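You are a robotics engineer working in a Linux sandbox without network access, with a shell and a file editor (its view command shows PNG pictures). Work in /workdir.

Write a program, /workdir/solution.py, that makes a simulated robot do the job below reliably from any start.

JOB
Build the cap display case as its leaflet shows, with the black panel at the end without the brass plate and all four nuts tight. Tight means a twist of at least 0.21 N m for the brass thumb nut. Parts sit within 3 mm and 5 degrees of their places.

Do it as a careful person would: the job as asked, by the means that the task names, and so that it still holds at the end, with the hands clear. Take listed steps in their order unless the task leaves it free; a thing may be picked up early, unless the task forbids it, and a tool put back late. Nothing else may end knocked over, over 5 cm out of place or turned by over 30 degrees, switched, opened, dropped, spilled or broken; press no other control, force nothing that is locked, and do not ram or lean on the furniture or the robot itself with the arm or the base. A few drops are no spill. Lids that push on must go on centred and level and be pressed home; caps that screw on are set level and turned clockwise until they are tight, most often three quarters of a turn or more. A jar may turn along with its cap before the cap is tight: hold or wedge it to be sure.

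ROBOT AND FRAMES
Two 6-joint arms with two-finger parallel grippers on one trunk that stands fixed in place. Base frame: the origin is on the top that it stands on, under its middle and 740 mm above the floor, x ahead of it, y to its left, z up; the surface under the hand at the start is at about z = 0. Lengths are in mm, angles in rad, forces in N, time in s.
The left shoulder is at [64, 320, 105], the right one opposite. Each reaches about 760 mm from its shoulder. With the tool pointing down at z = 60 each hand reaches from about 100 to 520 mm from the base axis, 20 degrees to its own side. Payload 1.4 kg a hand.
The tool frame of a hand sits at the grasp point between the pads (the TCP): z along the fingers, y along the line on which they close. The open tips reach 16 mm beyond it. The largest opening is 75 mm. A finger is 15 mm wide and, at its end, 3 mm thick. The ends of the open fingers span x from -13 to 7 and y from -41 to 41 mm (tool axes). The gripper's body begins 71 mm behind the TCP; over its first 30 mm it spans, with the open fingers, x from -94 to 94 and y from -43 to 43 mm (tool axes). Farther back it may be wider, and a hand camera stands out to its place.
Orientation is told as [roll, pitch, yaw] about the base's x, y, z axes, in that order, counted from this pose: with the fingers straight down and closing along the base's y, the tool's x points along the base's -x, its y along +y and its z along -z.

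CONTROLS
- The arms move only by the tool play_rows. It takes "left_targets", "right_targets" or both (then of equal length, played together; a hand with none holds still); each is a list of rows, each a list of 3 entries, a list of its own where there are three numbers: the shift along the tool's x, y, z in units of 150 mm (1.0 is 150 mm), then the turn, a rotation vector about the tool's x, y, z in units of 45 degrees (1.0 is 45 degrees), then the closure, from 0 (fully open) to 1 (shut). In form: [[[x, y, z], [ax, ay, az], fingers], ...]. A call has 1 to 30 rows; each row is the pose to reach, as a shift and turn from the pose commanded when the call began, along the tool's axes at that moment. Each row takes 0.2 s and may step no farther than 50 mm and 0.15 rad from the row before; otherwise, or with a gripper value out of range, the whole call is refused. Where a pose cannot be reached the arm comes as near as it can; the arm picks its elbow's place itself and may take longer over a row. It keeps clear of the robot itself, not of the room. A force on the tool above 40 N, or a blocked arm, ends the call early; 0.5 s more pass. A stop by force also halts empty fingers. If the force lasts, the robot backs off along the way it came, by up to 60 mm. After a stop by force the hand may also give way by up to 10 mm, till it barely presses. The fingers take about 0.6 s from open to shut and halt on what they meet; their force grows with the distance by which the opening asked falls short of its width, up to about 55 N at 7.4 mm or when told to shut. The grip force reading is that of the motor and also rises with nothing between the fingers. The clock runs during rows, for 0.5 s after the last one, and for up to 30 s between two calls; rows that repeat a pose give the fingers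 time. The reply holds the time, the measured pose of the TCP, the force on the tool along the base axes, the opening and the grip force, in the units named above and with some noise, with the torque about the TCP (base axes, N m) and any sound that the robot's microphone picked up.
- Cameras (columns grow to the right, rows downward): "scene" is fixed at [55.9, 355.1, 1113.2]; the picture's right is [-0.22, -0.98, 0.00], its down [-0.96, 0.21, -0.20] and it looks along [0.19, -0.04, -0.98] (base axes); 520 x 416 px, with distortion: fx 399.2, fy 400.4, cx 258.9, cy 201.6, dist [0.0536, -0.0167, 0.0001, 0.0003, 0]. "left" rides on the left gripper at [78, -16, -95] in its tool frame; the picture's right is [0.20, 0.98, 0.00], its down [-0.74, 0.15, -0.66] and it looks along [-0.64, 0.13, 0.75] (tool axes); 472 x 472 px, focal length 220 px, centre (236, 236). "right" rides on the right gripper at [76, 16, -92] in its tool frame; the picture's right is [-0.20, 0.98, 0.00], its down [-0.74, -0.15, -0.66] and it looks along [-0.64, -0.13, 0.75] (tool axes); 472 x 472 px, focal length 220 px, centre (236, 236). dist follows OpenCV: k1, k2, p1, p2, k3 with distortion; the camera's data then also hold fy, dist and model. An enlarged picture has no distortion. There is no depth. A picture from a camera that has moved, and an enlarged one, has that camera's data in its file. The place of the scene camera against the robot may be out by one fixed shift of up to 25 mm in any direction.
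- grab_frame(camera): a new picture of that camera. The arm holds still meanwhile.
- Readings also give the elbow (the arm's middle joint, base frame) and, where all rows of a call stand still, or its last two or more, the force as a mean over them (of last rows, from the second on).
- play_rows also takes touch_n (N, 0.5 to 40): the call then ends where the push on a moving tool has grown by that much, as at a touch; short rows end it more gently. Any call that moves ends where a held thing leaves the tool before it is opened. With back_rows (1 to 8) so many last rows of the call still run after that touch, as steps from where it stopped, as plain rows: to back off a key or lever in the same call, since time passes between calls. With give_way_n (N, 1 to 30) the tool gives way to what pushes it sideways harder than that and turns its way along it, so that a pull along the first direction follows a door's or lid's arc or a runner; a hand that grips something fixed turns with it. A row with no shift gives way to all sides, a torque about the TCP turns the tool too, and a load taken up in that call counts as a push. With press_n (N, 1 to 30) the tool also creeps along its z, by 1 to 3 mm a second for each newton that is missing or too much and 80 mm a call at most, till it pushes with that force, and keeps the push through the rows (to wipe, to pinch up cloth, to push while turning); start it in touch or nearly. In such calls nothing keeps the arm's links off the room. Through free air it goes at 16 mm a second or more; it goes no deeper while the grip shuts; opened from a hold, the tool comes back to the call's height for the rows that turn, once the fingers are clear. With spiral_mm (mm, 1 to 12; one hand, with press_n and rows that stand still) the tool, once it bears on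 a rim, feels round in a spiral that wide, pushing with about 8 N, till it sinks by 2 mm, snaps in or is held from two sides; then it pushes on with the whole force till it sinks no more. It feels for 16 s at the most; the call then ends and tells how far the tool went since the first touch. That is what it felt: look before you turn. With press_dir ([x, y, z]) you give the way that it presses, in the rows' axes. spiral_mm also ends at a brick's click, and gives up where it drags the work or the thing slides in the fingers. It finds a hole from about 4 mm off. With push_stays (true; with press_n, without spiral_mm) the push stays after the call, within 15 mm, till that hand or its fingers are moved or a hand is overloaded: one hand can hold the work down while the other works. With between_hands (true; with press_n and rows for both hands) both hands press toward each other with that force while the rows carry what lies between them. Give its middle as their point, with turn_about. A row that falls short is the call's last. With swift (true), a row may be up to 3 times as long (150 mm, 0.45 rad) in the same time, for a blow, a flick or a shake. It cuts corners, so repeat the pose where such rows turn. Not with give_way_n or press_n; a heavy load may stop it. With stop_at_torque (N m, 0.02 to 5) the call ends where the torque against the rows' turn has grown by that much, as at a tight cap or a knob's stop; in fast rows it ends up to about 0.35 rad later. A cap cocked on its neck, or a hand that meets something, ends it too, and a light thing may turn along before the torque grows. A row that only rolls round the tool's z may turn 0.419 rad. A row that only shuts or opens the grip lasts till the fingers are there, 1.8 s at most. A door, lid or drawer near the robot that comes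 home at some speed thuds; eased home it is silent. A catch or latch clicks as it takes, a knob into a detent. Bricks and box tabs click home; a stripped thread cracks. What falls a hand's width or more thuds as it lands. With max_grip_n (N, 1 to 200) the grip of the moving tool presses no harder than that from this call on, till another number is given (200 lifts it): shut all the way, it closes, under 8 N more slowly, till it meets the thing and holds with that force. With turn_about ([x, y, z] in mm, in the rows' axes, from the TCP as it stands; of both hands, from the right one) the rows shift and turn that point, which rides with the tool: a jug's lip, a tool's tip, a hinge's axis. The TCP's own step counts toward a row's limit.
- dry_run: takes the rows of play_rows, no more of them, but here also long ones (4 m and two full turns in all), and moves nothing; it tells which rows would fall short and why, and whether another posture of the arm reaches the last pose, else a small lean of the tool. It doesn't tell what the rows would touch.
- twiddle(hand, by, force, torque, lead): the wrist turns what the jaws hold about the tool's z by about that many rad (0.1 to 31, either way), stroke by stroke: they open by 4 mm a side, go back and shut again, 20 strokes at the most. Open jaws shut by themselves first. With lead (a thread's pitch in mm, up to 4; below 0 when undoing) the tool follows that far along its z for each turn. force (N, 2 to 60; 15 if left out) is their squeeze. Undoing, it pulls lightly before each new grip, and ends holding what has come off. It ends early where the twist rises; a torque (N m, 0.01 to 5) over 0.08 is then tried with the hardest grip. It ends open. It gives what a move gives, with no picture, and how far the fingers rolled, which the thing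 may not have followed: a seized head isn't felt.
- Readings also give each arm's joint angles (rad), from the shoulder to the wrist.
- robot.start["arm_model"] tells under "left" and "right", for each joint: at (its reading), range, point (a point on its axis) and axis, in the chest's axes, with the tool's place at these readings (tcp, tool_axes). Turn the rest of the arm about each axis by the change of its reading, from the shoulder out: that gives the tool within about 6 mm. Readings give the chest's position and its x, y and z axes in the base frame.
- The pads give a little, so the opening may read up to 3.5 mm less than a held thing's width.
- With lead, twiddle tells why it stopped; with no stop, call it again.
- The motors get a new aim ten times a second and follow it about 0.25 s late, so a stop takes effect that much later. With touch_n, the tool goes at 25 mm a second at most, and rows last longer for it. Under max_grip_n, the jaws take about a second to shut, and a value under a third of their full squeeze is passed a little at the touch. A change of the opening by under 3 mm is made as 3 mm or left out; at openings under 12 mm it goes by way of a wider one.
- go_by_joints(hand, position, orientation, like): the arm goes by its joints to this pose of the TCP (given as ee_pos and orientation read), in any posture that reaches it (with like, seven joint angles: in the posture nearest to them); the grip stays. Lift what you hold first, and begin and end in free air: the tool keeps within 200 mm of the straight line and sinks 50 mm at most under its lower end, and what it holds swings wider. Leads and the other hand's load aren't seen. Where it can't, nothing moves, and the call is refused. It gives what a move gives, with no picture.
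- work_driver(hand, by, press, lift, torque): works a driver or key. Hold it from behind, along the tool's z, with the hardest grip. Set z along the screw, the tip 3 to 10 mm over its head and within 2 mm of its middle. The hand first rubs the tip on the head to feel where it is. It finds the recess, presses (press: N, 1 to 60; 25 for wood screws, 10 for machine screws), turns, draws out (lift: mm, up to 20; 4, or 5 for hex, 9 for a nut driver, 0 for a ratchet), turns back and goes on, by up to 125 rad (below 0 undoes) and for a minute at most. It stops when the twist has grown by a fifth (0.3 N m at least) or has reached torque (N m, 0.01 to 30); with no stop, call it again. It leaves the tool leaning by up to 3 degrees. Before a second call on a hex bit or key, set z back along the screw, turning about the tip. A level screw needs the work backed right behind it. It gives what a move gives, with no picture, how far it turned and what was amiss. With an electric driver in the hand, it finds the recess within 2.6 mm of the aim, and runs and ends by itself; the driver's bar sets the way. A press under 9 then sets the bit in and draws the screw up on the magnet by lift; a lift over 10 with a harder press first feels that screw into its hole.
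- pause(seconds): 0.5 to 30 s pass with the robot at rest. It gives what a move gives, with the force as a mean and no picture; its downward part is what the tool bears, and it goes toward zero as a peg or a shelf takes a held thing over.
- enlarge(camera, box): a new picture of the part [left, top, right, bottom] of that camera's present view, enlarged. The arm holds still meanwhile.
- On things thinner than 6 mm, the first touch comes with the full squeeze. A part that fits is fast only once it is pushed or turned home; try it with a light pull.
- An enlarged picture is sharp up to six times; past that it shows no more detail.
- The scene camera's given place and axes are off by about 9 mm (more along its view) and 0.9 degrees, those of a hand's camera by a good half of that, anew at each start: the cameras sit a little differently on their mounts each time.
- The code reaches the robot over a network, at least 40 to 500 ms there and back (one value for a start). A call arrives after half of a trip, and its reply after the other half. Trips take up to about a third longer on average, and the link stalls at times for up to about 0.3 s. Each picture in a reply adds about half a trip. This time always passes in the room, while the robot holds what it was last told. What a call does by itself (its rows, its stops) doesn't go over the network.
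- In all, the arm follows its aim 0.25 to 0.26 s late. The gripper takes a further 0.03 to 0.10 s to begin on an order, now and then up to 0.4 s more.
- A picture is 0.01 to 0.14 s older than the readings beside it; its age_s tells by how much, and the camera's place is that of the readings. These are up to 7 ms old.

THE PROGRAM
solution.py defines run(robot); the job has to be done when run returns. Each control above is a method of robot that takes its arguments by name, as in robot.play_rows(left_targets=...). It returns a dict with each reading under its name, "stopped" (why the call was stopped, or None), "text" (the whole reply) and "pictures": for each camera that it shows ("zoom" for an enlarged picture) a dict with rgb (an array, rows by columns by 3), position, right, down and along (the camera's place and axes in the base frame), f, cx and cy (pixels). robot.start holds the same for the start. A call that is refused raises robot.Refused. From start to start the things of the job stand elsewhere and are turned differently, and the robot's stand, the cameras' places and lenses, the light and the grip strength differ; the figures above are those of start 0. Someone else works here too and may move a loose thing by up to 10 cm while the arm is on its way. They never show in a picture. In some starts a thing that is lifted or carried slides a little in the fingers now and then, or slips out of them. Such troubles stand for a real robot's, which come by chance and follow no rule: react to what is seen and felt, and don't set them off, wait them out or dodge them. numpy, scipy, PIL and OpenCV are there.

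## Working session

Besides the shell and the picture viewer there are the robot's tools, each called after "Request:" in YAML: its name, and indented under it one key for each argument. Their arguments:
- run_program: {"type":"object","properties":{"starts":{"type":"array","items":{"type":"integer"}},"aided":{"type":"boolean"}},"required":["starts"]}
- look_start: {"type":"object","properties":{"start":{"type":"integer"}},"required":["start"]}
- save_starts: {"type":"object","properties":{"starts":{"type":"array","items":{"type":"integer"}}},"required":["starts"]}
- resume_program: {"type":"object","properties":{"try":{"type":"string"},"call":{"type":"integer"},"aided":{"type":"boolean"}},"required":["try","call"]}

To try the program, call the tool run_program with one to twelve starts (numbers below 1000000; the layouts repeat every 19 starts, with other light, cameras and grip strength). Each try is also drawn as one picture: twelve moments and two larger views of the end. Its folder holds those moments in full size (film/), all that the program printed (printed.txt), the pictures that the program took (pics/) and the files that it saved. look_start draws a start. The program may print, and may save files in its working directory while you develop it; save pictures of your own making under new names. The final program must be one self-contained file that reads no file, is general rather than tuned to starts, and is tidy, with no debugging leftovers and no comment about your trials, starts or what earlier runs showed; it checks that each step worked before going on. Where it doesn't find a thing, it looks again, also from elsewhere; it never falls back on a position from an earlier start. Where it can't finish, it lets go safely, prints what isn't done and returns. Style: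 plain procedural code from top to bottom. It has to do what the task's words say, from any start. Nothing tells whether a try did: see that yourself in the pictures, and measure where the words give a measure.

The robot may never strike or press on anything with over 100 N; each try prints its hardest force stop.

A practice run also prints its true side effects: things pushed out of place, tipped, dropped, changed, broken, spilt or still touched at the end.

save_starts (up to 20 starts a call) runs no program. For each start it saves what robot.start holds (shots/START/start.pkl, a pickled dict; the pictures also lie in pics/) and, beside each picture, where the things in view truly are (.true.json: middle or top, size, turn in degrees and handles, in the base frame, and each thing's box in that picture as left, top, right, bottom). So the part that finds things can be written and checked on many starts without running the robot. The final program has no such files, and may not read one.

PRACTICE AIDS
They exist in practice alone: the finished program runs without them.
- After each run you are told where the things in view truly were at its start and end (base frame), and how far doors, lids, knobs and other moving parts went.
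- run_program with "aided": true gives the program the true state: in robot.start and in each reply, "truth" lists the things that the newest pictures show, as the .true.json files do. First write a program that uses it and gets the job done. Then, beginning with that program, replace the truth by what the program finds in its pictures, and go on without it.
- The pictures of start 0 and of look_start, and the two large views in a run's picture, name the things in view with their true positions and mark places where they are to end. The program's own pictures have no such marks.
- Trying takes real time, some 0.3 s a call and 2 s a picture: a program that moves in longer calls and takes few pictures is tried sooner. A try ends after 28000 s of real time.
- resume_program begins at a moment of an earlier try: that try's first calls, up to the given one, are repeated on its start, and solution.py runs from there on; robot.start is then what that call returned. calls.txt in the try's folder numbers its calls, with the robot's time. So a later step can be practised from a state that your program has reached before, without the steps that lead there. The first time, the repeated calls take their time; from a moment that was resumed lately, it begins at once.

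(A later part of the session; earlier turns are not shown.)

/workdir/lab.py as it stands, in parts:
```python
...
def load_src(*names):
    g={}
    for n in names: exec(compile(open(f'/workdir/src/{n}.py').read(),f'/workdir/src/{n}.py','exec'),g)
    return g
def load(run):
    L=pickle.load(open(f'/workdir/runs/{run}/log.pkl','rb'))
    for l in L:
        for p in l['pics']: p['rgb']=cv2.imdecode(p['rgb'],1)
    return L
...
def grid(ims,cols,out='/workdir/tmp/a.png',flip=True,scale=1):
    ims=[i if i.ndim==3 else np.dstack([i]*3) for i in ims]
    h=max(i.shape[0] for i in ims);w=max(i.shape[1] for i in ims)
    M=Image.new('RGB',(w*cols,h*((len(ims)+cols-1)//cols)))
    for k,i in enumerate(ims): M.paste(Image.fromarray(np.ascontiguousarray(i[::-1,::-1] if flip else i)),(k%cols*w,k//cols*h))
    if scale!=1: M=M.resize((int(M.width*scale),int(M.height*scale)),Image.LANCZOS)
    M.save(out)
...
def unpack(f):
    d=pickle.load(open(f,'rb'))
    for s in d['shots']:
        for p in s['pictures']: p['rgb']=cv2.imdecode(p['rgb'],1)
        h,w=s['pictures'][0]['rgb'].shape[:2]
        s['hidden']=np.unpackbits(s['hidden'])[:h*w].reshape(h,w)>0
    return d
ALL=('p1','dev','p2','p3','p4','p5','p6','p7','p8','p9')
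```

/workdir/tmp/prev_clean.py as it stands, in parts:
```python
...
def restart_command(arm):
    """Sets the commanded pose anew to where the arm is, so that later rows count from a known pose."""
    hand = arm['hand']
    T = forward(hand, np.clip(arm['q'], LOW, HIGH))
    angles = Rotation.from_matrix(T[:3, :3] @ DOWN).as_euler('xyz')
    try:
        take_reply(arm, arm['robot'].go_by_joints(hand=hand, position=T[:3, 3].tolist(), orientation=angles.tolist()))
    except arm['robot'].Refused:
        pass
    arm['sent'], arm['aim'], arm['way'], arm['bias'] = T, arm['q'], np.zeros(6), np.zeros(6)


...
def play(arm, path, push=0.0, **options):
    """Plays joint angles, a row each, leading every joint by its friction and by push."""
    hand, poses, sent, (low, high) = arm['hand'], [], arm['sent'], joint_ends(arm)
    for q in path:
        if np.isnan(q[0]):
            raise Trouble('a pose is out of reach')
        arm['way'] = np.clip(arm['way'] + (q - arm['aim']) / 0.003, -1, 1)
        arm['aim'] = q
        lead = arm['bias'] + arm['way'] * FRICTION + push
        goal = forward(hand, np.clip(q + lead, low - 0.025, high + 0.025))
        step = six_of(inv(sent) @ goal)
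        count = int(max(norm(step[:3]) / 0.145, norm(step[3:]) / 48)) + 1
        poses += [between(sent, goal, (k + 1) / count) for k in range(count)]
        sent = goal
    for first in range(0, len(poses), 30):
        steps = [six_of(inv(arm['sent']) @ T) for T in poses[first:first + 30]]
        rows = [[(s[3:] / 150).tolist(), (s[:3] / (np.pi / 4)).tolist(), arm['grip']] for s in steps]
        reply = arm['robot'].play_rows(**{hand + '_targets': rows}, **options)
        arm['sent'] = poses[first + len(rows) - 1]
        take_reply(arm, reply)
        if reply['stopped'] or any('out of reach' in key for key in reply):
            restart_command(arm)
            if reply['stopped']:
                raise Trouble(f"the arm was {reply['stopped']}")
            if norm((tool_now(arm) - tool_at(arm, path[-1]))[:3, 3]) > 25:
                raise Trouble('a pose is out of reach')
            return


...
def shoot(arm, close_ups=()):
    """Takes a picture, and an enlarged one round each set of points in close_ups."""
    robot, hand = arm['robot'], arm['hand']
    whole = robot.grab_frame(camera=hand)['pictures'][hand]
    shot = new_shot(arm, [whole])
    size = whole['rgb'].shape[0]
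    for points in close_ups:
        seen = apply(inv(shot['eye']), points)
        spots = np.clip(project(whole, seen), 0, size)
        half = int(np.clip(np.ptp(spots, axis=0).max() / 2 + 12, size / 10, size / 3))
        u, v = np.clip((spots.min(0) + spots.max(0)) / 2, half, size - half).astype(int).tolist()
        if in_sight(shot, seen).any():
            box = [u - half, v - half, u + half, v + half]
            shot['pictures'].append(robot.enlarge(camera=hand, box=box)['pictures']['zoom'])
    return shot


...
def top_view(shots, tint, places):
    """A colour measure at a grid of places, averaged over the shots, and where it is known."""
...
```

```bash
cd /workdir; awk '$2>2650 && $2<3300' runs/044_start94/calls.txt | awk '{printf "%s:%s:%s ", $1,$2,$4} END{print ""}' | sed 's/play_rows/p/g;s/grab_frame/G/g;s/enlarge/E/g;s/go_by_joints/JJJ/g' | fold -w 220; ls runs/044_start94/pics | sed -n '2000,2010p'
```

```text
1599:2653.0:p 1600:2653.2:G 1601:2653.6:E 1602:2653.9:E 1603:2657.7:p 1604:2657.9:G 1605:2658.3:E 1606:2658.6:E 1607:2665.6:p 1608:2667.2:p 1609:2667.4:G 1610:2667.7:E 1611:2668.0:E 1612:2675.2:p 1613:2675.4:G 1614:2675.
8:E 1615:2676.1:E 1616:2681.7:p 1617:2681.9:G 1618:2682.3:E 1619:2682.6:E 1620:2687.2:p 1621:2687.4:G 1622:2687.8:E 1623:2688.1:E 1624:2699.9:p 1625:2701.4:p 1626:2706.0:p 1627:2708.2:p 1628:2708.4:G 1629:2708.7:E 1630:2
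709.0:E 1631:2711.6:p 1632:2713.5:p 1633:2714.8:p 1634:2717.3:p 1635:2721.2:p 1636:2728.0:p 1637:2730.5:p 1638:2731.6:p 1639:2731.8:G 1640:2732.1:E 1641:2732.4:E 1642:2732.8:E 1643:2733.6:G 1644:2733.9:E 1645:2734.3:E 16
46:2734.6:E 1647:2734.9:E 1648:2737.7:p 1649:2739.0:p 1650:2739.2:G 1651:2739.6:E 1652:2739.9:E 1653:2740.2:E 1654:2741.1:G 1655:2741.4:E 1656:2741.7:E 1657:2742.1:E 1658:2742.4:E 1659:2746.3:p 1660:2747.4:p 1661:2748.5:
p 1662:2749.6:p 1663:2750.7:p 1664:2751.8:p 1665:2752.9:p 1666:2754.0:p 1667:2756.2:p 1668:2757.3:p 1669:2761.0:p 1670:2763.3:p 1671:2764.4:p 1672:2765.5:p 1673:2766.7:p 1674:2767.8:p 1675:2769.0:p 1676:2770.1:p 1677:277
1.2:p 1678:2773.3:p 1679:2779.0:p 1680:2781.2:p 1681:2784.9:p 1682:2787.0:p 1683:2788.1:p 1684:2789.2:p 1685:2790.3:p 1686:2791.4:p 1687:2792.5:p 1688:2794.6:p 1689:2795.8:p 1690:2798.3:p 1691:2799.4:p 1692:2799.6:G 1693
:2799.9:E 1694:2800.2:E 1695:2800.6:E 1696:2801.4:G 1697:2801.7:E 1698:2802.1:E 1699:2802.4:E 1700:2802.7:E 1701:2805.5:p 1702:2806.8:p 1703:2807.0:G 1704:2807.3:E 1705:2807.7:E 1706:2808.0:E 1707:2808.9:G 1708:2809.2:E 
1709:2809.5:E 1710:2809.8:E 1711:2810.2:E 1712:2814.1:p 1713:2815.2:p 1714:2816.3:p 1715:2817.4:p 1716:2818.5:p 1717:2819.6:p 1718:2820.7:p 1719:2821.8:p 1720:2822.9:p 1721:2824.1:p 1722:2825.2:p 1723:2827.3:p 1724:2828.
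4:p 1725:2832.1:p 1726:2833.2:p 1727:2834.3:p 1728:2835.5:p 1729:2836.6:p 1730:2837.7:p 1731:2838.8:p 1732:2840.9:p 1733:2843.2:p 1734:2845.6:p 1735:2845.8:G 1736:2846.1:E 1737:2846.4:E 1738:2846.7:E 1739:2847.1:E 1740:2
848.0:G 1741:2848.4:E 1742:2848.7:E 1743:2849.0:E 1744:2849.3:E 1745:2853.6:p 1746:2855.7:p 1747:2857.8:p 1748:2860.2:p 1749:2861.3:p 1750:2862.6:p 1751:2864.5:p 1752:2864.7:G 1753:2865.0:E 1754:2865.3:E 1755:2868.1:p 17
56:2869.8:p 1757:2875.4:p 1758:2877.7:p 1759:2877.9:G 1760:2878.2:E 1761:2878.5:E 1762:2881.0:p 1763:2882.9:p 1764:2884.0:p 1765:2885.3:p 1766:2887.9:p 1767:2891.8:p 1768:2898.6:p 1769:2905.4:p 1770:2908.3:p 1771:2909.4:
p 1772:2909.6:G 1773:2909.9:E 1774:2910.2:E 1775:2911.1:G 1776:2911.4:E 1777:2911.7:E 1778:2912.1:E 1779:2912.4:E 1780:2915.1:p 1781:2916.4:p 1782:2917.5:p 1783:2918.6:p 1784:2919.7:p 1785:2919.9:G 1786:2920.3:E 1787:292
0.6:E 1788:2921.4:G 1789:2921.7:E 1790:2922.1:E 1791:2922.4:E 1792:2922.7:E 1793:2925.9:p 1794:2927.0:p 1795:2928.1:p 1796:2929.2:p 1797:2930.3:p 1798:2931.5:p 1799:2932.6:p 1800:2933.7:p 1801:2935.6:p 1802:2937.0:p 1803
:2937.2:G 1804:2937.6:E 1805:2937.9:E 1806:2938.7:G 1807:2939.0:E 1808:2939.4:E 1809:2939.7:E 1810:2940.0:E 1811:2942.6:p 1812:2944.0:p 1813:2945.1:p 1814:2946.2:p 1815:2946.4:G 1816:2946.7:E 1817:2947.0:E 1818:2947.8:G 
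1819:2948.2:E 1820:2948.5:E 1821:2948.8:E 1822:2949.1:E 1823:2952.4:p 1824:2953.5:p 1825:2954.6:p 1826:2955.7:p 1827:2956.8:p 1828:2957.9:p 1829:2959.0:p 1830:2960.2:p 1831:2961.3:p 1832:2963.4:p 1833:2964.5:p 1834:2968.
2:p 1835:2969.3:p 1836:2970.4:p 1837:2971.6:p 1838:2972.7:p 1839:2974.4:p 1840:2976.5:p 1841:2978.8:p 1842:2979.0:G 1843:2979.3:E 1844:2979.7:E 1845:2980.5:G 1846:2980.8:E 1847:2981.2:E 1848:2981.5:E 1849:2981.8:E 1850:2
985.7:p 1851:2988.0:p 1852:2990.3:p 1853:2992.2:p 1854:2993.4:p 1855:2994.5:p 1856:2995.6:p 1857:2996.9:p 1858:2998.8:p 1859:2999.0:G 1860:2999.3:E 1861:2999.7:E 1862:3002.0:p 1863:3003.5:p 1864:3010.2:p 1865:3011.3:p 18
66:3013.4:p 1867:3013.7:G 1868:3014.0:E 1869:3014.3:E 1870:3016.7:p 1871:3018.6:p 1872:3020.3:p 1873:3022.8:p 1874:3026.8:p 1875:3030.6:p 1876:3031.5:JJJ 1877:3032.6:p 1878:3033.9:p 1879:3035.8:p 1880:3040.5:p 1881:3045.
4:p 1882:3052.2:p 1883:3052.4:G 1884:3052.7:E 1885:3053.0:E 1886:3057.1:p 1887:3057.3:G 1888:3057.6:E 1889:3057.9:E 1890:3062.9:p 1891:3063.2:G 1892:3063.5:E 1893:3063.8:E 1894:3071.5:p 1895:3071.7:G 1896:3072.0:E 1897:3
072.4:E 1898:3078.8:p 1899:3079.0:G 1900:3079.3:E 1901:3079.7:E 1902:3083.9:p 1903:3084.1:G 1904:3084.4:E 1905:3084.7:E 1906:3094.0:p 1907:3094.2:G 1908:3098.6:p 1909:3098.8:G 1910:3102.7:p 1911:3102.9:G 1912:3105.9:p 19
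13:3106.1:G 1914:3109.8:p 1915:3110.0:G 1916:3112.4:p 1917:3112.6:G 1918:3115.6:p 1919:3115.8:G 1920:3119.1:p 1921:3119.3:G 1922:3122.9:p 1923:3123.1:G 1924:3128.8:p 1925:3129.0:G 1926:3133.2:p 1927:3133.4:G 1928:3133.7:
E 1929:3134.1:E 1930:3139.1:p 1931:3139.3:G 1932:3139.6:E 1933:3139.9:E 1934:3145.8:p 1935:3146.0:G 1936:3146.3:E 1937:3146.7:E 1938:3155.2:p 1939:3155.4:G 1940:3155.7:E 1941:3156.1:E 1942:3159.9:p 1943:3160.1:G 1944:316
0.4:E 1945:3160.8:E 1946:3167.6:p 1947:3169.1:p 1948:3169.3:G 1949:3169.6:E 1950:3170.0:E 1951:3180.2:p 1952:3180.4:G 1953:3180.7:E 1954:3181.0:E 1955:3186.8:p 1956:3187.1:G 1957:3187.4:E 1958:3187.7:E 1959:3192.3:p 1960
:3192.5:G 1961:3192.9:E 1962:3193.2:E 1963:3199.6:p 1964:3199.8:G 1965:3202.8:p 1966:3203.1:G 1967:3206.3:p 1968:3206.5:G 1969:3210.9:p 1970:3211.1:G 1971:3216.0:p 1972:3216.2:G 1973:3219.0:p 1974:3219.2:G 1975:3222.8:p 
1976:3223.0:G 1977:3226.1:p 1978:3226.3:G 1979:3230.7:p 1980:3230.9:G 1981:3237.8:p 1982:3239.7:p 1983:3239.9:G 1984:3247.3:p 1985:3247.5:G 1986:3247.8:E 1987:3248.1:E 1988:3252.2:p 1989:3252.4:G 1990:3252.7:E 1991:3253.
0:E 1992:3257.6:p 1993:3257.8:G 1994:3258.2:E 1995:3258.5:E 1996:3271.3:p 1997:3271.5:G 1998:3271.8:E 1999:3272.1:E 2000:3277.2:p 2001:3277.4:G 2002:3277.7:E 2003:3278.0:E 2004:3284.1:p 2005:3284.3:G 2006:3284.6:E 2007:3
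284.9:E 2008:3293.5:p 2009:3293.7:G 2010:3294.0:E 2011:3294.3:E 
2555_zoom.png
2556_zoom.json
2556_zoom.png
2558_left.json
2558_left.png
2559_zoom.json
2559_zoom.png
255_left.json
255_left.png
2560_zoom.json
2560_zoom.png
```

```bash
cd /workdir; cat tmp/ev.sh; ls runs | wc -l; grep -l -i "no longer\|left the\|slipped\|lost" runs/0[234]*/out.txt 2>/dev/null | head -0; grep -h -i -o "the arm was .*" runs/*/out.txt | sort | uniq -c | sort -rn | head; grep -i "the arm was" runs/*/out.txt | cut -c1-220 | head -60
```

```text
#!/bin/bash
# events per run
for d in "$@"; do echo "== $d"; awk '/STEP/{s=$3" "$4" "$5" "$6} /TROUBLE|AGAIN|STOPPED|NOTE|WIDTH|HAND SEARCH|NOT DOWN|PUT DOWN|CLEAR|PECK/{print s" | "$0}' $d/out.txt | sed 's/the commanded pose is now the measured one//' | cut -c1-170; done
127
      8 the arm was stopped in row 7 (right hand): the held thing left the tool; the commanded pose is now the measured one
      4 the arm was stopped in row 8 (right hand): the held thing left the tool; the commanded pose is now the measured one
      4 the arm was stopped in row 7 (left hand): the held thing left the tool; the commanded pose is now the measured one
      4 the arm was stopped in row 6 (left hand): the held thing left the tool; the commanded pose is now the measured one
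      4 the arm was stopped in row 2 (left hand): the held thing left the tool; the commanded pose is now the measured one
      4 the arm was stopped in row 17 (left hand): the held thing left the tool; the commanded pose is now the measured one
      3 the arm was stopped in row 6 (right hand): the held thing left the tool; the commanded pose is now the measured one
      2 the arm was stopped in row 9 (right hand): the held thing left the tool; the commanded pose is now the measured one
      2 the arm was stopped in row 5 (right hand): the held thing left the tool; the commanded pose is now the measured one
      2 the arm was stopped in row 4 (left hand): the held thing left the tool; the commanded pose is now the measured one
runs/027_start8/out.txt:[430] AGAIN the arm was stopped in row 5 (right hand): the held thing left the tool; the commanded pose is now the measured one
runs/027_start8/out.txt:[430] TROUBLE the arm was stopped in row 5 (right hand): the held thing left the tool; the commanded pose is now the measured one
runs/027_start8/out.txt:[791] AGAIN the arm was stopped in row 19 (left hand): the held thing left the tool; the commanded pose is now the measured one
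runs/027_start8/out.txt:[791] TROUBLE the arm was stopped in row 19 (left hand): the held thing left the tool; the commanded pose is now the measured one
runs/028_start8/out.txt:[884] AGAIN the arm was stopped in row 6 (left hand): the held thing left the tool; the commanded pose is now the measured one
runs/028_start8/out.txt:[884] TROUBLE the arm was stopped in row 6 (left hand): the held thing left the tool; the commanded pose is now the measured one
runs/028_start8/out.txt:[1685] AGAIN the arm was stopped in row 7 (left hand): the held thing left the tool; the commanded pose is now the measured one
runs/028_start8/out.txt:[1685] TROUBLE the arm was stopped in row 7 (left hand): the held thing left the tool; the commanded pose is now the measured one
runs/029_start23/out.txt:[410] AGAIN the arm was stopped in row 14 (right hand): the held thing left the tool; the commanded pose is now the measured one
runs/029_start23/out.txt:[410] TROUBLE the arm was stopped in row 14 (right hand): the held thing left the tool; the commanded pose is now the measured one
runs/029_start28/out.txt:[489] TROUBLE the arm was stopped in row 6 (right hand): the held thing left the tool; the commanded pose is now the measured one
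runs/029_start28/out.txt:[600] TROUBLE the arm was stopped in row 7 (right hand): the held thing left the tool; the commanded pose is now the measured one
runs/029_start29/out.txt:[1145] AGAIN the arm was stopped in row 30 (left hand): the held thing left the tool; the commanded pose is now the measured one
runs/029_start29/out.txt:[1145] TROUBLE the arm was stopped in row 30 (left hand): the held thing left the tool; the commanded pose is now the measured one
runs/029_start33/out.txt:[616] AGAIN the arm was stopped in row 8 (right hand): the held thing left the tool; the commanded pose is now the measured one
runs/029_start33/out.txt:[616] TROUBLE the arm was stopped in row 8 (right hand): the held thing left the tool; the commanded pose is now the measured one
runs/029_start33/out.txt:[741] TROUBLE the arm was stopped in row 7 (right hand): the held thing left the tool; the commanded pose is now the measured one
runs/029_start33/out.txt:[831] AGAIN the arm was stopped in row 12 (right hand): the held thing left the tool; the commanded pose is now the measured one
runs/029_start33/out.txt:[831] TROUBLE the arm was stopped in row 12 (right hand): the held thing left the tool; the commanded pose is now the measured one
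runs/032_start45/out.txt:[1922] TROUBLE the arm was stopped in row 8 (left hand): the held thing left the tool; the commanded pose is now the measured one
runs/032_start46/out.txt:[1547] AGAIN the arm was stopped in row 2 (left hand): the held thing left the tool; the commanded pose is now the measured one
runs/032_start46/out.txt:[1547] TROUBLE the arm was stopped in row 2 (left hand): the held thing left the tool; the commanded pose is now the measured one
runs/032_start48/out.txt:[499] AGAIN the arm was stopped in row 6 (right hand): the held thing left the tool; the commanded pose is now the measured one
runs/032_start48/out.txt:[499] TROUBLE the arm was stopped in row 6 (right hand): the held thing left the tool; the commanded pose is now the measured one
runs/032_start48/out.txt:[780] AGAIN the arm was stopped in row 6 (left hand): the held thing left the tool; the commanded pose is now the measured one
runs/032_start48/out.txt:[780] TROUBLE the arm was stopped in row 6 (left hand): the held thing left the tool; the commanded pose is now the measured one
runs/035_start43/out.txt:[535] AGAIN the arm was stopped in row 9 (right hand): the held thing left the tool; the commanded pose is now the measured one
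runs/035_start43/out.txt:[535] TROUBLE the arm was stopped in row 9 (right hand): the held thing left the tool; the commanded pose is now the measured one
runs/035_start43/out.txt:[634] AGAIN the arm was stopped in row 7 (right hand): the held thing left the tool; the commanded pose is now the measured one
runs/035_start43/out.txt:[634] TROUBLE the arm was stopped in row 7 (right hand): the held thing left the tool; the commanded pose is now the measured one
runs/035_start55/out.txt:[880] AGAIN the arm was stopped in row 17 (left hand): the held thing left the tool; the commanded pose is now the measured one
runs/035_start55/out.txt:[880] TROUBLE the arm was stopped in row 17 (left hand): the held thing left the tool; the commanded pose is now the measured one
runs/035_start66/out.txt:[501] AGAIN the arm was stopped in row 7 (right hand): the held thing left the tool; the commanded pose is now the measured one
runs/035_start66/out.txt:[501] TROUBLE the arm was stopped in row 7 (right hand): the held thing left the tool; the commanded pose is now the measured one
runs/035_start66/out.txt:[590] AGAIN the arm was stopped in row 7 (right hand): the held thing left the tool; the commanded pose is now the measured one
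runs/035_start66/out.txt:[590] TROUBLE the arm was stopped in row 7 (right hand): the held thing left the tool; the commanded pose is now the measured one
runs/036_start43/out.txt:[1225] TROUBLE the arm was stopped in row 8 (right hand): the held thing left the tool; the commanded pose is now the measured one
runs/036_start43/out.txt:[2265] TROUBLE the arm was stopped in row 8 (right hand): the held thing left the tool; the commanded pose is now the measured one
runs/036_start43/out.txt:[2864] TROUBLE the arm was stopped in row 24 (right hand): the held thing left the tool; the commanded pose is now the measured one
runs/036_start43/out.txt:[3136] TROUBLE the arm was stopped in row 20 (right hand): the held thing left the tool; the commanded pose is now the measured one
runs/037_start43/out.txt:[835] TROUBLE the arm was stopped in row 11 (right hand): the held thing left the tool; the commanded pose is now the measured one
runs/039_start55/out.txt:[878] AGAIN the arm was stopped in row 17 (left hand): the held thing left the tool; the commanded pose is now the measured one
runs/039_start55/out.txt:[878] TROUBLE the arm was stopped in row 17 (left hand): the held thing left the tool; the commanded pose is now the measured one
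runs/041_start59/out.txt:[966] AGAIN the arm was stopped in row 11 (left hand): the held thing left the tool; the commanded pose is now the measured one
runs/041_start59/out.txt:[966] TROUBLE the arm was stopped in row 11 (left hand): the held thing left the tool; the commanded pose is now the measured one
runs/041_start59/out.txt:[1315] AGAIN the arm was stopped in row 4 (left hand): the held thing left the tool; the commanded pose is now the measured one
runs/041_start59/out.txt:[1315] TROUBLE the arm was stopped in row 4 (left hand): the held thing left the tool; the commanded pose is now the measured one
runs/041_start65/out.txt:[728] AGAIN the arm was stopped in row 15 (left hand): the held thing left the tool; the commanded pose is now the measured one
runs/041_start65/out.txt:[728] TROUBLE the arm was stopped in row 15 (left hand): the held thing left the tool; the commanded pose is now the measured one
runs/041_start67/out.txt:[777] AGAIN the arm was stopped in row 7 (left hand): the held thing left the tool; the commanded pose is now the measured one
runs/041_start67/out.txt:[777] TROUBLE the arm was stopped in row 7 (left hand): the held thing left the tool; the commanded pose is now the measured one
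runs/043_start72/out.txt:[2003] AGAIN the arm was stopped in row 2 (left hand): the held thing left the tool; the commanded pose is now the measured one
runs/043_start72/out.txt:[2003] TROUBLE the arm was stopped in row 2 (left hand): the held thing left the tool; the commanded pose is now the measured one
```

```bash
cd /workdir; cat src/dev.py; cat mk.sh
```

```text
import pickle, os, time, sys
np.set_printoptions(precision=2, suppress=True, linewidth=200)
DEV = dict(calls=0, truth={}, t0=time.time(), settle=[], n=0)
def log(*a):
    with open('out.txt', 'a') as f: print('[%d]' % DEV['calls'], *a, file=f)
class Proxy:
    def __init__(s, r):
        s.r = r; s.start = r.start; s.Refused = r.Refused; s.note(r.start)
        DEV['true0'] = DEV['truth'].get('case plinth', [None])[0]
    def note(s, r):
        new = {}
        for t in r.get('truth') or []: new.setdefault(t['name'], []).append(t)
        DEV['truth'].update(new)
    def __getattr__(s, n):
        f = getattr(s.r, n)
        def g(**k):
            DEV['calls'] += 1
            r = f(**k)
            DEV['last'] = r; s.note(r)
            if r.get('stopped'): log('STOPPED', n, r['stopped'])
            for key in r:
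                if 'out of reach' in key or 'sound' in key or 'heard' in key: log('NOTE', key, r[key])
            return r
        return g
NAMES = {'plinth': 'case plinth', 'plinth with posts': 'case plinth', 'case': 'case plinth', 'lid': 'case lid', 'nut': 'brass thumb nut', 'cap block': 'cap block', 'post': 'slotted post', 'short panel': 'short panel', 'black panel': 'back panel', 'long panel': 'long panel'}
def true_of(kind, T):
    p = DEV.get('true0')
    if not p or 'frame' not in DEV or NAMES[kind['name']] not in DEV['truth']: return ''
    M = DEV['frame'] @ inv(flat(*p['centre'][:2], np.radians(p['yaw'] + 90)))
    c = apply(T, kind['box'].mean(0))
    t = min(DEV['truth'][NAMES[kind['name']]], key=lambda t: norm(apply(M, t['centre']) - c))
    return 'err%s' % (apply(M, t['centre']) - c)[:2].round(0)
def pack(shots):
    return [dict(s, hidden=np.packbits(s['hidden']), pictures=[dict(p, rgb=cv2.imencode('.jpg', p['rgb'], [1, 95])[1]) for p in s['pictures']]) for s in shots]
def keep(tag, shots, **more):
    pickle.dump(dict(shots=pack(shots), **more), open('k%04d_%s.pkl' % (DEV['calls'], tag), 'wb'))
def check(tag, kind, T, agree, shots, guess, **more):
    d = six_of(inv(guess) @ T)
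    log(tag, kind['name'], T[:3, 3].round(1), 'd', (d[:3] / DEG).round(1), d[3:].round(1), 'yaw %.1f' % (yaw_of(T) / DEG), 'lean', (T[:2, 2] / DEG).round(1), 'agree %.2f' % agree, true_of(kind, T))
    if kind['name'] == 'plinth': more['shape'] = kind['shape']
    keep(tag + '_' + kind['name'].split()[0], shots, T=T, guess=guess, kind=kind['name'], **more)
def kinds(): return {k['name']: k for k in (PLINTH, LID, NUT, BLOCK, POST, SHORT, BLACK, LONG)}
def checkpoint(job, k):
    class P(pickle.Pickler):
        def persistent_id(s, o):
            if isinstance(o, Proxy): return 'robot'
            if isinstance(o, dict) and 'pattern' in o: return o['name']
    with open('state%d.pkl' % k, 'wb') as f: P(f).dump((job, k, {x: DEV.get(x) for x in ('calls', 'frame', 'true0')}))
    log('CHECKPOINT', k, 'real %.0f s' % (time.time() - DEV['t0']))
def load_state(path, robot=None):
    class U(pickle.Unpickler):
        def persistent_load(s, i): return robot if i == 'robot' else kinds().get(i, PLINTH)
    job, k, dev = U(open(path, 'rb')).load()
    for t in job['things']: t.setdefault('built', False)
    for h in SIDE: job[h].setdefault('whim', 0.0)
    for t in job['things']:
        if t['built'] and (t['kind'] is POST or t['kind'] is LID):
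            place = (inv(job['case']['pose']) @ t['pose'])[:3, 3]
            add_to_case(job, post_shape(2.0) if t['kind'] is POST else frame_shape(), place)
    return job, k, dev
def restore(job, robot):
    if not RESUME: return 0
    old, k, dev = load_state(RESUME, robot)
    job.update(old); DEV.update(dev)
    if 'scene picture' not in job:
        job['scene picture'] = pickle.load(open('/workdir/shots/%s/start.pkl' % RESUME.split('start')[1].split('/')[0], 'rb'))['pictures']['scene']
    if k > 1: job.setdefault('lid pose', the_lid(job)['pose'])
    if k > 1 and 'stands' not in job and os.path.exists(RESUME.rsplit('/', 1)[0] + '/state2.pkl'):
        job['stands'] = np.vstack([apply(t['pose'], t['kind']['tops']) for t in load_state(RESUME.rsplit('/', 1)[0] + '/state2.pkl')[0]['things'] if t['pose'][2, 3] > 100]) * [1, 1, 0] + [0, 0, 25]
    return k + ('/027_' in RESUME and k > 15)
def finish():
    pickle.dump((DEV['settle'], DEV.get('stiff')), open('settle.pkl', 'wb'))
    print('calls', DEV['calls'], 'real %.0f' % (time.time() - DEV['t0']))


def resync(job, robot):
    for h in SIDE:
        a = job[h]; a['q'] = inverse(h, read_pose(robot.start, h)); a['width'] = robot.start[h + '_gripper_width']
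        a['grip'] = 1.0 if a['width'] < 3 else float(np.clip(1 - a['width'] / 75.5, 0, 1))
        restart_command(a)
#!/bin/bash
# usage: mk.sh [state.pkl to resume from] [last step]
cd /workdir
{ cat src/p1.py; if [ -n "$1" ]; then echo "RESUME = '/workdir/runs/$1'"; else echo "RESUME = None"; fi; echo "LAST = ${2:-99}"; echo "PRE = \"$3\""; cat src/dev.py src/p2.py src/p3.py src/p4.py src/p5.py src/p6.py src/p7.py; [ -f src/p8.py ] && cat src/p8.py; cat src/p9.py; } > solution.py
python3 -c "import sys;sys.path.insert(0,'/workdir');import solution" && wc -l solution.py
```

```bash
cd /workdir; bash tmp/ev.sh runs/041_start59 runs/028_start8 runs/041_start65 runs/032_start46 runs/029_start29 | head -50; ls runs/041_start59/film runs/044_start94/film; ls runs/044_start94/pics | awk -F_ '$1>1876 && $1<1910' | grep png | tr '\n' ' '
```

```text
== runs/041_start59
8 post 3  | [965] STOPPED play_rows stopped in row 11 (left hand): the held thing left the tool; 
8 post 3  | [965] NOTE heard thud
8 post 3  | [966] AGAIN the arm was stopped in row 11 (left hand): the held thing left the tool; 
8 post 3  | [966] TROUBLE the arm was stopped in row 11 (left hand): the held thing left the tool; 
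12 long panel 1 | [1314] STOPPED play_rows stopped in row 4 (left hand): the held thing left the tool; 
12 long panel 1 | [1314] NOTE heard thud
12 long panel 1 | [1315] AGAIN the arm was stopped in row 4 (left hand): the held thing left the tool; 
12 long panel 1 | [1315] TROUBLE the arm was stopped in row 4 (left hand): the held thing left the tool; 
12 long panel 1 | [1707] TROUBLE the long panel is not to be seen
12 long panel 1 | [2094] TROUBLE the long panel is not to be seen
== runs/028_start8
8 post 3  | [883] STOPPED play_rows stopped in row 6 (left hand): the held thing left the tool; 
8 post 3  | [884] AGAIN the arm was stopped in row 6 (left hand): the held thing left the tool; 
8 post 3  | [884] TROUBLE the arm was stopped in row 6 (left hand): the held thing left the tool; 
18 nut 3  | [1684] STOPPED play_rows stopped in row 7 (left hand): the held thing left the tool; 
18 nut 3  | [1685] AGAIN the arm was stopped in row 7 (left hand): the held thing left the tool; 
18 nut 3  | [1685] TROUBLE the arm was stopped in row 7 (left hand): the held thing left the tool; 
18 nut 3  | [1689] NOTE left hand out of reach, approached as far as the arm can row 2 (row 2: joint 4 at its end (1 is at the shoulder); short by 8.0 mm and 0.017 rad)
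18 nut 3  | [1690] CLEAR a pose is out of reach
== runs/041_start65
5 the cap block | [727] STOPPED play_rows stopped in row 15 (left hand): the held thing left the tool; 
5 the cap block | [727] NOTE heard thud
5 the cap block | [728] AGAIN the arm was stopped in row 15 (left hand): the held thing left the tool; 
5 the cap block | [728] TROUBLE the arm was stopped in row 15 (left hand): the held thing left the tool; 
5 the cap block | [1213] TROUBLE the cap block is not to be seen
5 the cap block | [1676] TROUBLE the cap block is not to be seen
== runs/032_start46
17 nut 2  | [1546] STOPPED play_rows stopped in row 2 (left hand): the held thing left the tool; 
17 nut 2  | [1547] AGAIN the arm was stopped in row 2 (left hand): the held thing left the tool; 
17 nut 2  | [1547] TROUBLE the arm was stopped in row 2 (left hand): the held thing left the tool; 
== runs/029_start29
1 finding the parts | [265] HAND SEARCH post 8 [ 20 450 400 780   0   0]
1 finding the parts | [357] HAND SEARCH post 14 [ 20 450 400 780   0   0]
1 finding the parts | [475] HAND SEARCH cap block 8 [280 680 420 800   0   0]
1 finding the parts | [558] HAND SEARCH short panel 8 [226.98 506.98 309.46 589.46  -0.     0.  ]
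1 finding the parts | [591] HAND SEARCH black panel 8 [226.98 506.98 309.46 589.46  -0.     0.  ]
1 finding the parts | [620] HAND SEARCH black panel 14 [226.98 506.98 309.46 589.46  -0.     0.  ]
1 finding the parts | [715] HAND SEARCH nut 8 [  60  660 -440  140    0    0]
7 post 2  | [1144] STOPPED play_rows stopped in row 30 (left hand): the held thing left the tool; 
7 post 2  | [1144] NOTE heard thud
7 post 2  | [1145] AGAIN the arm was stopped in row 30 (left hand): the held thing left the tool; 
7 post 2  | [1145] TROUBLE the arm was stopped in row 30 (left hand): the held thing left the tool; 
8 post 3  | [1375] TROUBLE the post is no longer in its place
8 post 3  | [1697] HAND SEARCH post 8 [123.34 383.34 471.27 731.27  -0.17   0.  ]
8 post 3  | [1770] HAND SEARCH post 8 [123.34 383.34 471.27 731.27  -0.17 -12.  ]
8 post 3  | [1845] HAND SEARCH post 8 [123.34 383.34 471.27 731.27  -0.17  12.  ]
8 post 3  | [1880] HAND SEARCH post 8 [ 20 450 400 780   0   0]
18 nut 3  | [2690] PECK (-0.3, 0)
runs/041_start59/film:
00_0s.png
01_85s.png
02_157s.png
03_333s.png
04_661s.png
05_911s.png
06_1247s.png
07_1544s.png
08_2109s.png
09_2901s.png
10_3227s.png
11_3677s.png

runs/044_start94/film:
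00_0s.png
01_133s.png
02_351s.png
03_849s.png
04_1297s.png
05_1971s.png
06_2700s.png
07_3502s.png
08_4305s.png
09_5304s.png
10_6540s.png
11_7660s.png
1877_right.png 1878_zoom.png 1879_zoom.png 1880_zoom.png 1881_zoom.png 1886_left.png 1887_zoom.png 1888_zoom.png 1889_right.png 1890_zoom.png 1891_zoom.png 1892_zoom.png 1893_zoom.png 
```

View /workdir/runs/041_start59/film.png

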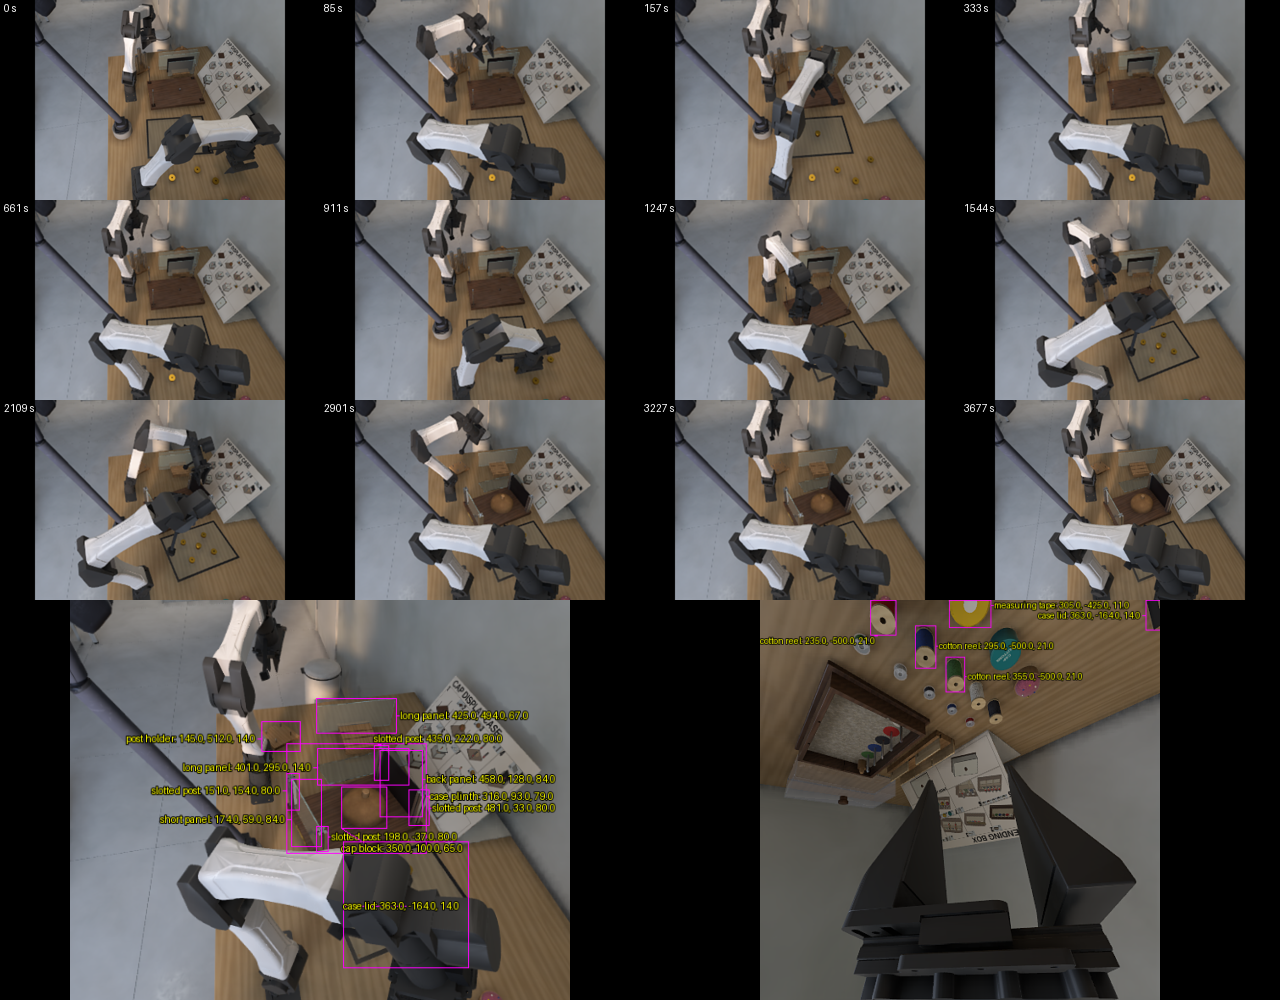

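```bash
cd /workdir; ls runs/041_start59/*.pkl | awk -F/ '{print $3}' | awk -F_ '{n=substr($1,2)+0; if(n>1290||$1~/state/) printf "%s ",$0}' | fold -w 200; echo; cat tmp/v5.py; sed -n '/^def run/,$p' src/p9.py; sed -n '/^def attempt/,/^def run/p' src/p9.py
```

```text
k1300_case_left_plinth.pkl k1300_confirm_black.pkl k1307_hover_long.pkl k1332_locate_plinth.pkl k1346_locate_long.pkl k1359_locate_long.pkl k1379_survey_long.pkl k1392_locate_long.pkl k1405_locate_lon
g.pkl k1417_locate_long.pkl k1439_survey_long.pkl k1452_locate_long.pkl k1464_locate_long.pkl k1477_locate_long.pkl k1482_over_long.pkl k1495_locate_long.pkl k1508_locate_long.pkl k1521_locate_long.pk
l k1528_over_long.pkl k1542_locate_long.pkl k1555_locate_long.pkl k1567_locate_long.pkl k1600_survey_long.pkl k1612_locate_long.pkl k1624_locate_long.pkl k1636_locate_long.pkl k1669_survey_long.pkl k1
682_locate_long.pkl k1695_locate_long.pkl k1707_locate_long.pkl k1722_locate_plinth.pkl k1735_locate_long.pkl k1748_locate_long.pkl k1769_survey_long.pkl k1782_locate_long.pkl k1795_locate_long.pkl k1
807_locate_long.pkl k1828_survey_long.pkl k1841_locate_long.pkl k1853_locate_long.pkl k1865_locate_long.pkl k1870_over_long.pkl k1883_locate_long.pkl k1896_locate_long.pkl k1909_locate_long.pkl k1916_
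over_long.pkl k1928_locate_long.pkl k1941_locate_long.pkl k1954_locate_long.pkl k1986_survey_long.pkl k1999_locate_long.pkl k2011_locate_long.pkl k2023_locate_long.pkl k2056_survey_long.pkl k2068_loca
te_long.pkl k2081_locate_long.pkl k2094_locate_long.pkl state1.pkl state10.pkl state11.pkl state12.pkl state2.pkl state3.pkl state4.pkl state5.pkl state6.pkl state7.pkl state8.pkl state9.pkl 
import sys; sys.path.insert(0,'/workdir')
from lab import *
G=load_src(*ALL)
P=np.array([float(x) for x in sys.argv[1].split(',')]); half=int(sys.argv[2])
ims=[]
for f in sys.argv[3:]:
  for g in sorted(glob.glob('/workdir/runs/'+f+'*')):
    d=unpack(g)
    for s in d['shots']:
        for p in s['pictures']:
            c=G['apply'](G['inv'](s['eye']),P[None])
            if G['in_sight'](s,c,p)[0]:
                u,v=G['project'](p,c)[0]; r=half*p['f']/c[0,2]
                M=np.array([[236/r,0,236-u*236/r],[0,236/r,236-v*236/r]])
                ims.append((r,cv2.warpAffine(bright(p['rgb']),M,(472,472),flags=cv2.INTER_CUBIC)))
ims.sort(key=lambda x:-x[0])
print([int(i[0]) for i in ims])
grid([i[1] for i in ims[:9]],3)
def run(robot):
    robot = Proxy(robot)  # dev
    case = dict(kind=PLINTH, pose=None, built=True)  # dev
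    #final case, scene = dict(kind=PLINTH, pose=None, built=True), robot.start['pictures']['scene']
    job = {} if RESUME else {'scene picture': robot.start['pictures']['scene'], 'left': new_arm(robot, 'left'), 'right': new_arm(robot, 'right'), 'case': case, 'things': [case], 'scene camera': camera_pose(robot.start['pictures']['scene'])}  # dev
    #final job = {'left': new_arm(robot, 'left'), 'right': new_arm(robot, 'right'), 'case': case, 'things': [case],
    #final        'scene picture': scene, 'scene camera': camera_pose(scene)}
    first = restore(job, robot)  # dev
    steps = plan()
    exec(PRE)  # dev
    for k, (_, step, arguments, finders) in enumerate(steps):
        if k < first: continue  # dev
        if k > LAST: break  # dev
        log('STEP', k, steps[k][0])
        problem = attempt(job, step, arguments, finders)
        if problem:
            print(f"Not done: {', '.join(name for name, *_ in steps[k:])}; {problem}.")
            break
        checkpoint(job, k + 1)
    else:
        print('The case is built and its four nuts are tight.')
    clear_hands(job)
    finish()
def attempt(job, step, arguments, finders):
    """Does a step, looking anew after each failure.  Gives what went wrong in the end, or None."""
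    problem = None
    for _ in range(7):
        job['left']['whim'] = job['right']['whim'] = 0.5 if problem else 0.0
        try:
            for finder in finders if problem else ():
                finder(job)
            step(job, *arguments)
            return None
        except failures(job['left']['robot']) as trouble:
            log('TROUBLE', trouble)
            if DEV.get('halt') or problem == str(trouble) and 'not to be seen' in problem and 'fingers' not in problem: return str(trouble)  # dev
            problem = str(trouble)
            clear_hands(job)
    return problem


def run(robot):
```

```bash
cd /workdir; cat lab.py; python3 tmp/v5.py 401,295,14 230 041_start59/k1379 041_start59/k1439
```

```text
import sys,pickle,glob,time
sys.path.insert(0,'/workdir')
import numpy as np,cv2
from PIL import Image
np.set_printoptions(precision=2,suppress=True,linewidth=200)
def load_src(*names):
    g={}
    for n in names: exec(compile(open(f'/workdir/src/{n}.py').read(),f'/workdir/src/{n}.py','exec'),g)
    return g
def load(run):
    L=pickle.load(open(f'/workdir/runs/{run}/log.pkl','rb'))
    for l in L:
        for p in l['pics']: p['rgb']=cv2.imdecode(p['rgb'],1)
    return L
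def bright(rgb,g=0.7): return np.ascontiguousarray((255*(rgb/255)**g).astype('uint8'))
def grid(ims,cols,out='/workdir/tmp/a.png',flip=True,scale=1):
    ims=[i if i.ndim==3 else np.dstack([i]*3) for i in ims]
    h=max(i.shape[0] for i in ims);w=max(i.shape[1] for i in ims)
    M=Image.new('RGB',(w*cols,h*((len(ims)+cols-1)//cols)))
    for k,i in enumerate(ims): M.paste(Image.fromarray(np.ascontiguousarray(i[::-1,::-1] if flip else i)),(k%cols*w,k//cols*h))
    if scale!=1: M=M.resize((int(M.width*scale),int(M.height*scale)),Image.LANCZOS)
    M.save(out)
RUNS=['010_start0','010_start8']+['011_start%d'%i for i in(1,3,4,9,11,17)]
def arms_shots(G,L,faults=None):
    arms={}
    for l in L:
        h=l['hand']
        arm=arms.setdefault(h,dict(hand=h,lens=l['lens'],fault=np.zeros(18) if faults is None else faults[h],load=np.zeros((0,3))))
        arm['width']=l['width'];arm['q']=l['q'].copy();arm['q'][0]=l['motor']-.0023*l['way'][0]
        l['shot']=G['new_shot'](arm,l['pics'])
    return arms
def truths(L):
    t={}
    for l in L:
        for x in l['truth']:
            if all(np.hypot(*np.subtract(x['centre'],y['centre'])[:2])>3 for y in t.get(x['name'],[])): t.setdefault(x['name'],[]).append(x)
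    return t
def overlay(G,shot,k,items,g=.7):
    p=shot['pictures'][k];im=bright(p['rgb'],g)
    for model,T in items:
        C=G['inv'](shot['eye'])@T;P,_=G['visible_edges'](model,G['inv'](C)[:3,3]);c=G['apply'](C,P)
        for u,v in np.round(G['project'](p,c[G['in_sight'](shot,c,p)])).astype(int): im[v,u]=(0,255,0)
    return im
def truth_map(G,t,case):
    p=t['case plinth'][0];M=case@G['inv'](G['flat'](p['centre'][0],p['centre'][1],np.radians(p['yaw']+90)))
    return lambda x,z=0.:M@G['flat'](x['centre'][0],x['centre'][1],np.radians(x['yaw']),z)

def unpack(f):
    d=pickle.load(open(f,'rb'))
    for s in d['shots']:
        for p in s['pictures']: p['rgb']=cv2.imdecode(p['rgb'],1)
        h,w=s['pictures'][0]['rgb'].shape[:2]
        s['hidden']=np.unpackbits(s['hidden'])[:h*w].reshape(h,w)>0
    return d
ALL=('p1','dev','p2','p3','p4','p5','p6','p7','p8','p9')
[287, 212, 193, 171, 160, 156, 152, 143, 139, 138, 136, 131]
```

View /workdir/tmp/a.png

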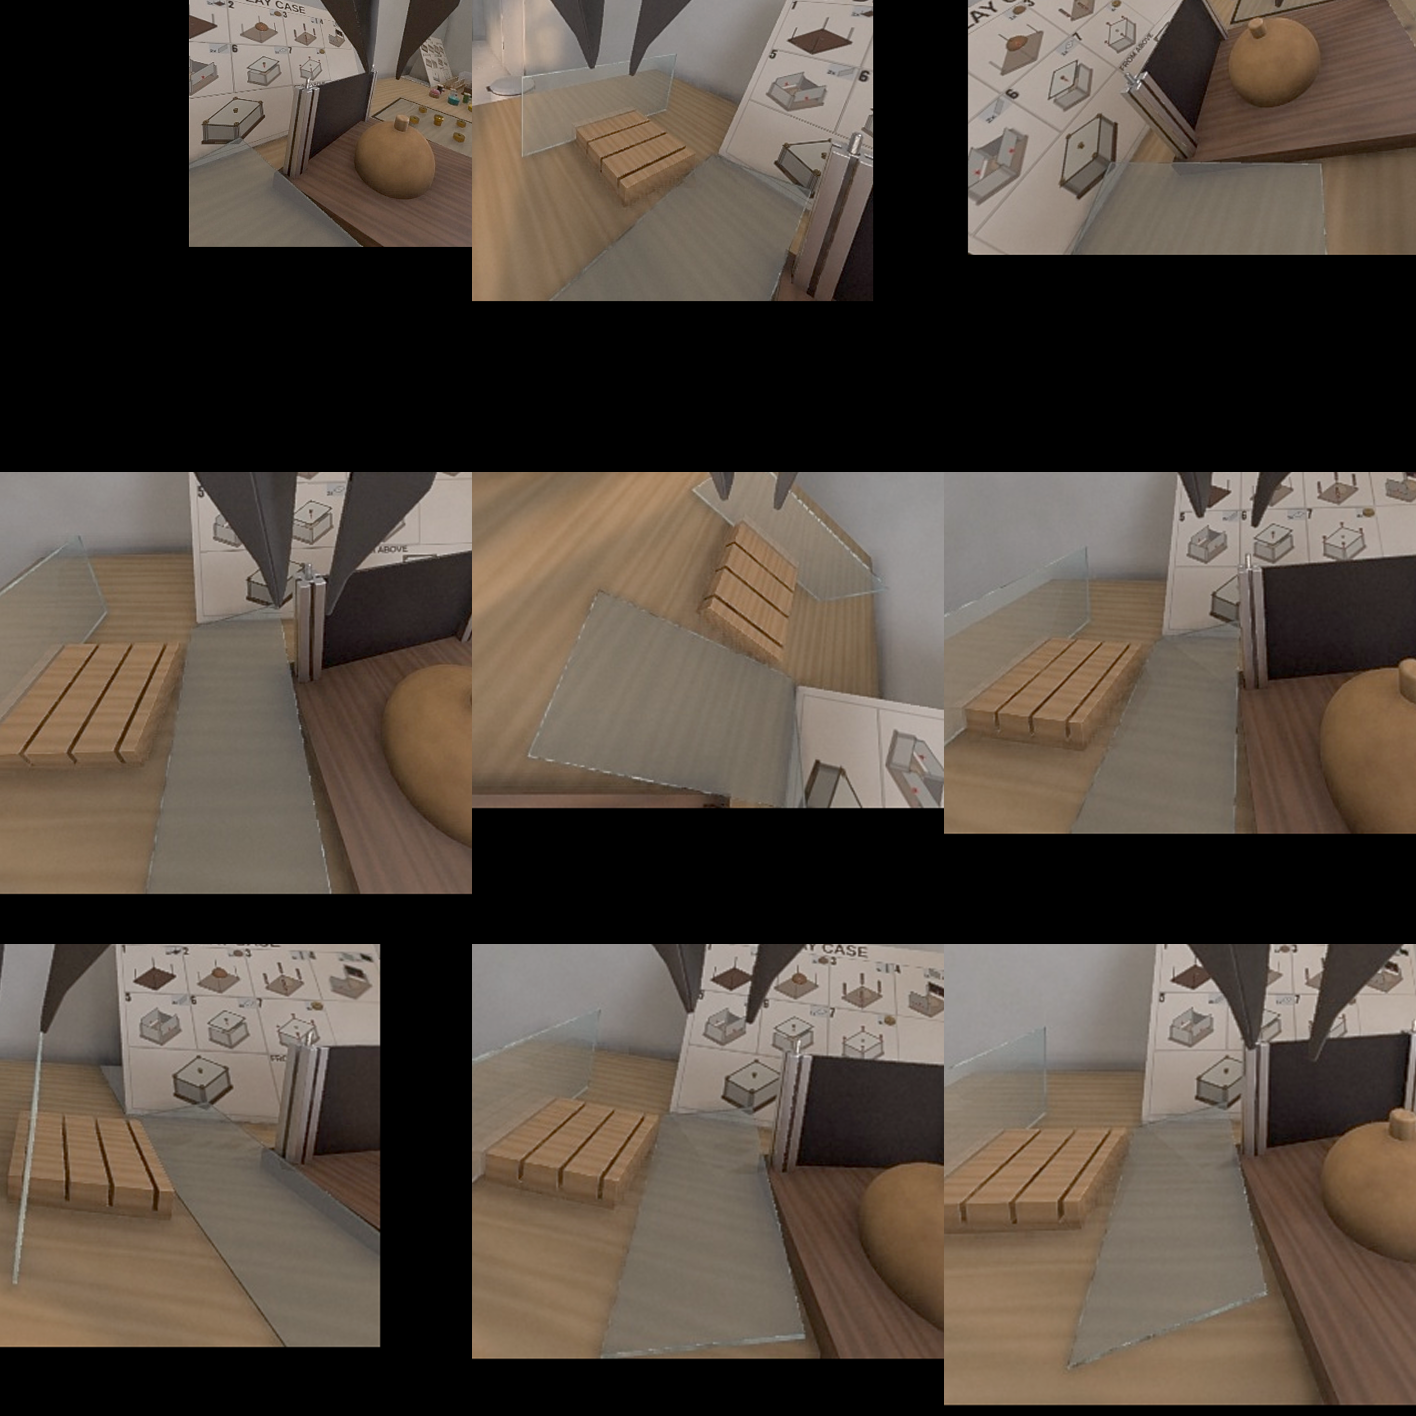

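```bash
cd /workdir; python3 - <<'E'
import json,glob
seen=set()
for f in sorted(glob.glob('shots/*/pics/*.true.json')+glob.glob('shots/*/*.true.json')):
    d=json.load(open(f))
    for t in (d if isinstance(d,list) else d.get('things',[])):
        if t['name'] not in seen and any(k in t['name'] for k in ('rack','leaf','holder','panel','plinth')):
            seen.add(t['name']); print(f,{k:v for k,v in t.items() if k!='box'})
E
cat > tmp/lp.py <<'E'
import sys; sys.path.insert(0,'/workdir')
from lab import *
G=load_src(*ALL); globals().update({k:v for k,v in G.items() if not k.startswith('__') and k not in ('load','grid')})
shots=unpack('runs/041_start59/k1379_survey_long.pkl')['shots']+unpack('runs/041_start59/k1439_survey_long.pkl')['shots']
xs,ys=np.arange(100,650,2.),np.arange(50,600,2.)
P=np.dstack(np.broadcast_arrays(xs[:,None],ys,12.))
ims=[]
for tint in (-1,0,1),(-1,1,0),(-2,2,0.7),(0,-1,0):
    v,k=top_view(shots,tint,P); m=np.median(v[k]); print(tint,m,v[140:160,115:130].mean()-m)
    ims.append(np.uint8(np.clip(128+(v-m)*300,0,255)*k))
grid(ims,2,scale=1.6)
E
python3 tmp/lp.py
```

```text
shots/0/pics/000_left.true.json {'name': 'case plinth', 'centre': [320.0, 211.0, 79.0], 'size': [232.0, 329.0, 158.0], 'yaw': -90.0, 'tilt': 0, 'foot_top_z': [0.0, 158.0]}
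shots/0/pics/000_left.true.json {'name': 'short panel', 'centre': [290.0, 363.0, 67.0], 'size': [182.0, 3.0, 119.0], 'yaw': -5.0, 'tilt': 3, 'foot_top_z': [8.0, 127.0]}
shots/0/pics/000_left.true.json {'name': 'back panel', 'centre': [291.0, 400.0, 67.0], 'size': [182.0, 3.0, 119.0], 'yaw': -6.0, 'tilt': 4, 'foot_top_z': [8.0, 127.0]}
shots/0/pics/000_left.true.json {'name': 'long panel', 'centre': [297.0, 438.0, 67.0], 'size': [278.0, 3.0, 119.0], 'yaw': -5.0, 'tilt': 3, 'foot_top_z': [8.0, 127.0]}
shots/11/pics/000_left.true.json {'name': 'panel holder', 'centre': [306.0, 369.0, 14.0], 'size': [144.0, 120.0, 28.0], 'yaw': -89.0, 'tilt': 0, 'foot_top_z': [0.0, 28.0]}
shots/12/pics/000_left.true.json {'name': 'post holder', 'centre': [181.0, 580.0, 14.0], 'size': [110.0, 110.0, 28.0], 'yaw': -85.0, 'tilt': 0, 'foot_top_z': [0.0, 28.0]}
(-1, 0, 1) -0.5583022264473838 0.2671355020770723
(-1, 1, 0) -0.26016771858086774 0.14461666741803103
(-2, 2, 0.7) 2.312985242763463 0.4110466485063431
(0, -1, 0) -4.342961022595453 -0.05427470972987081
```

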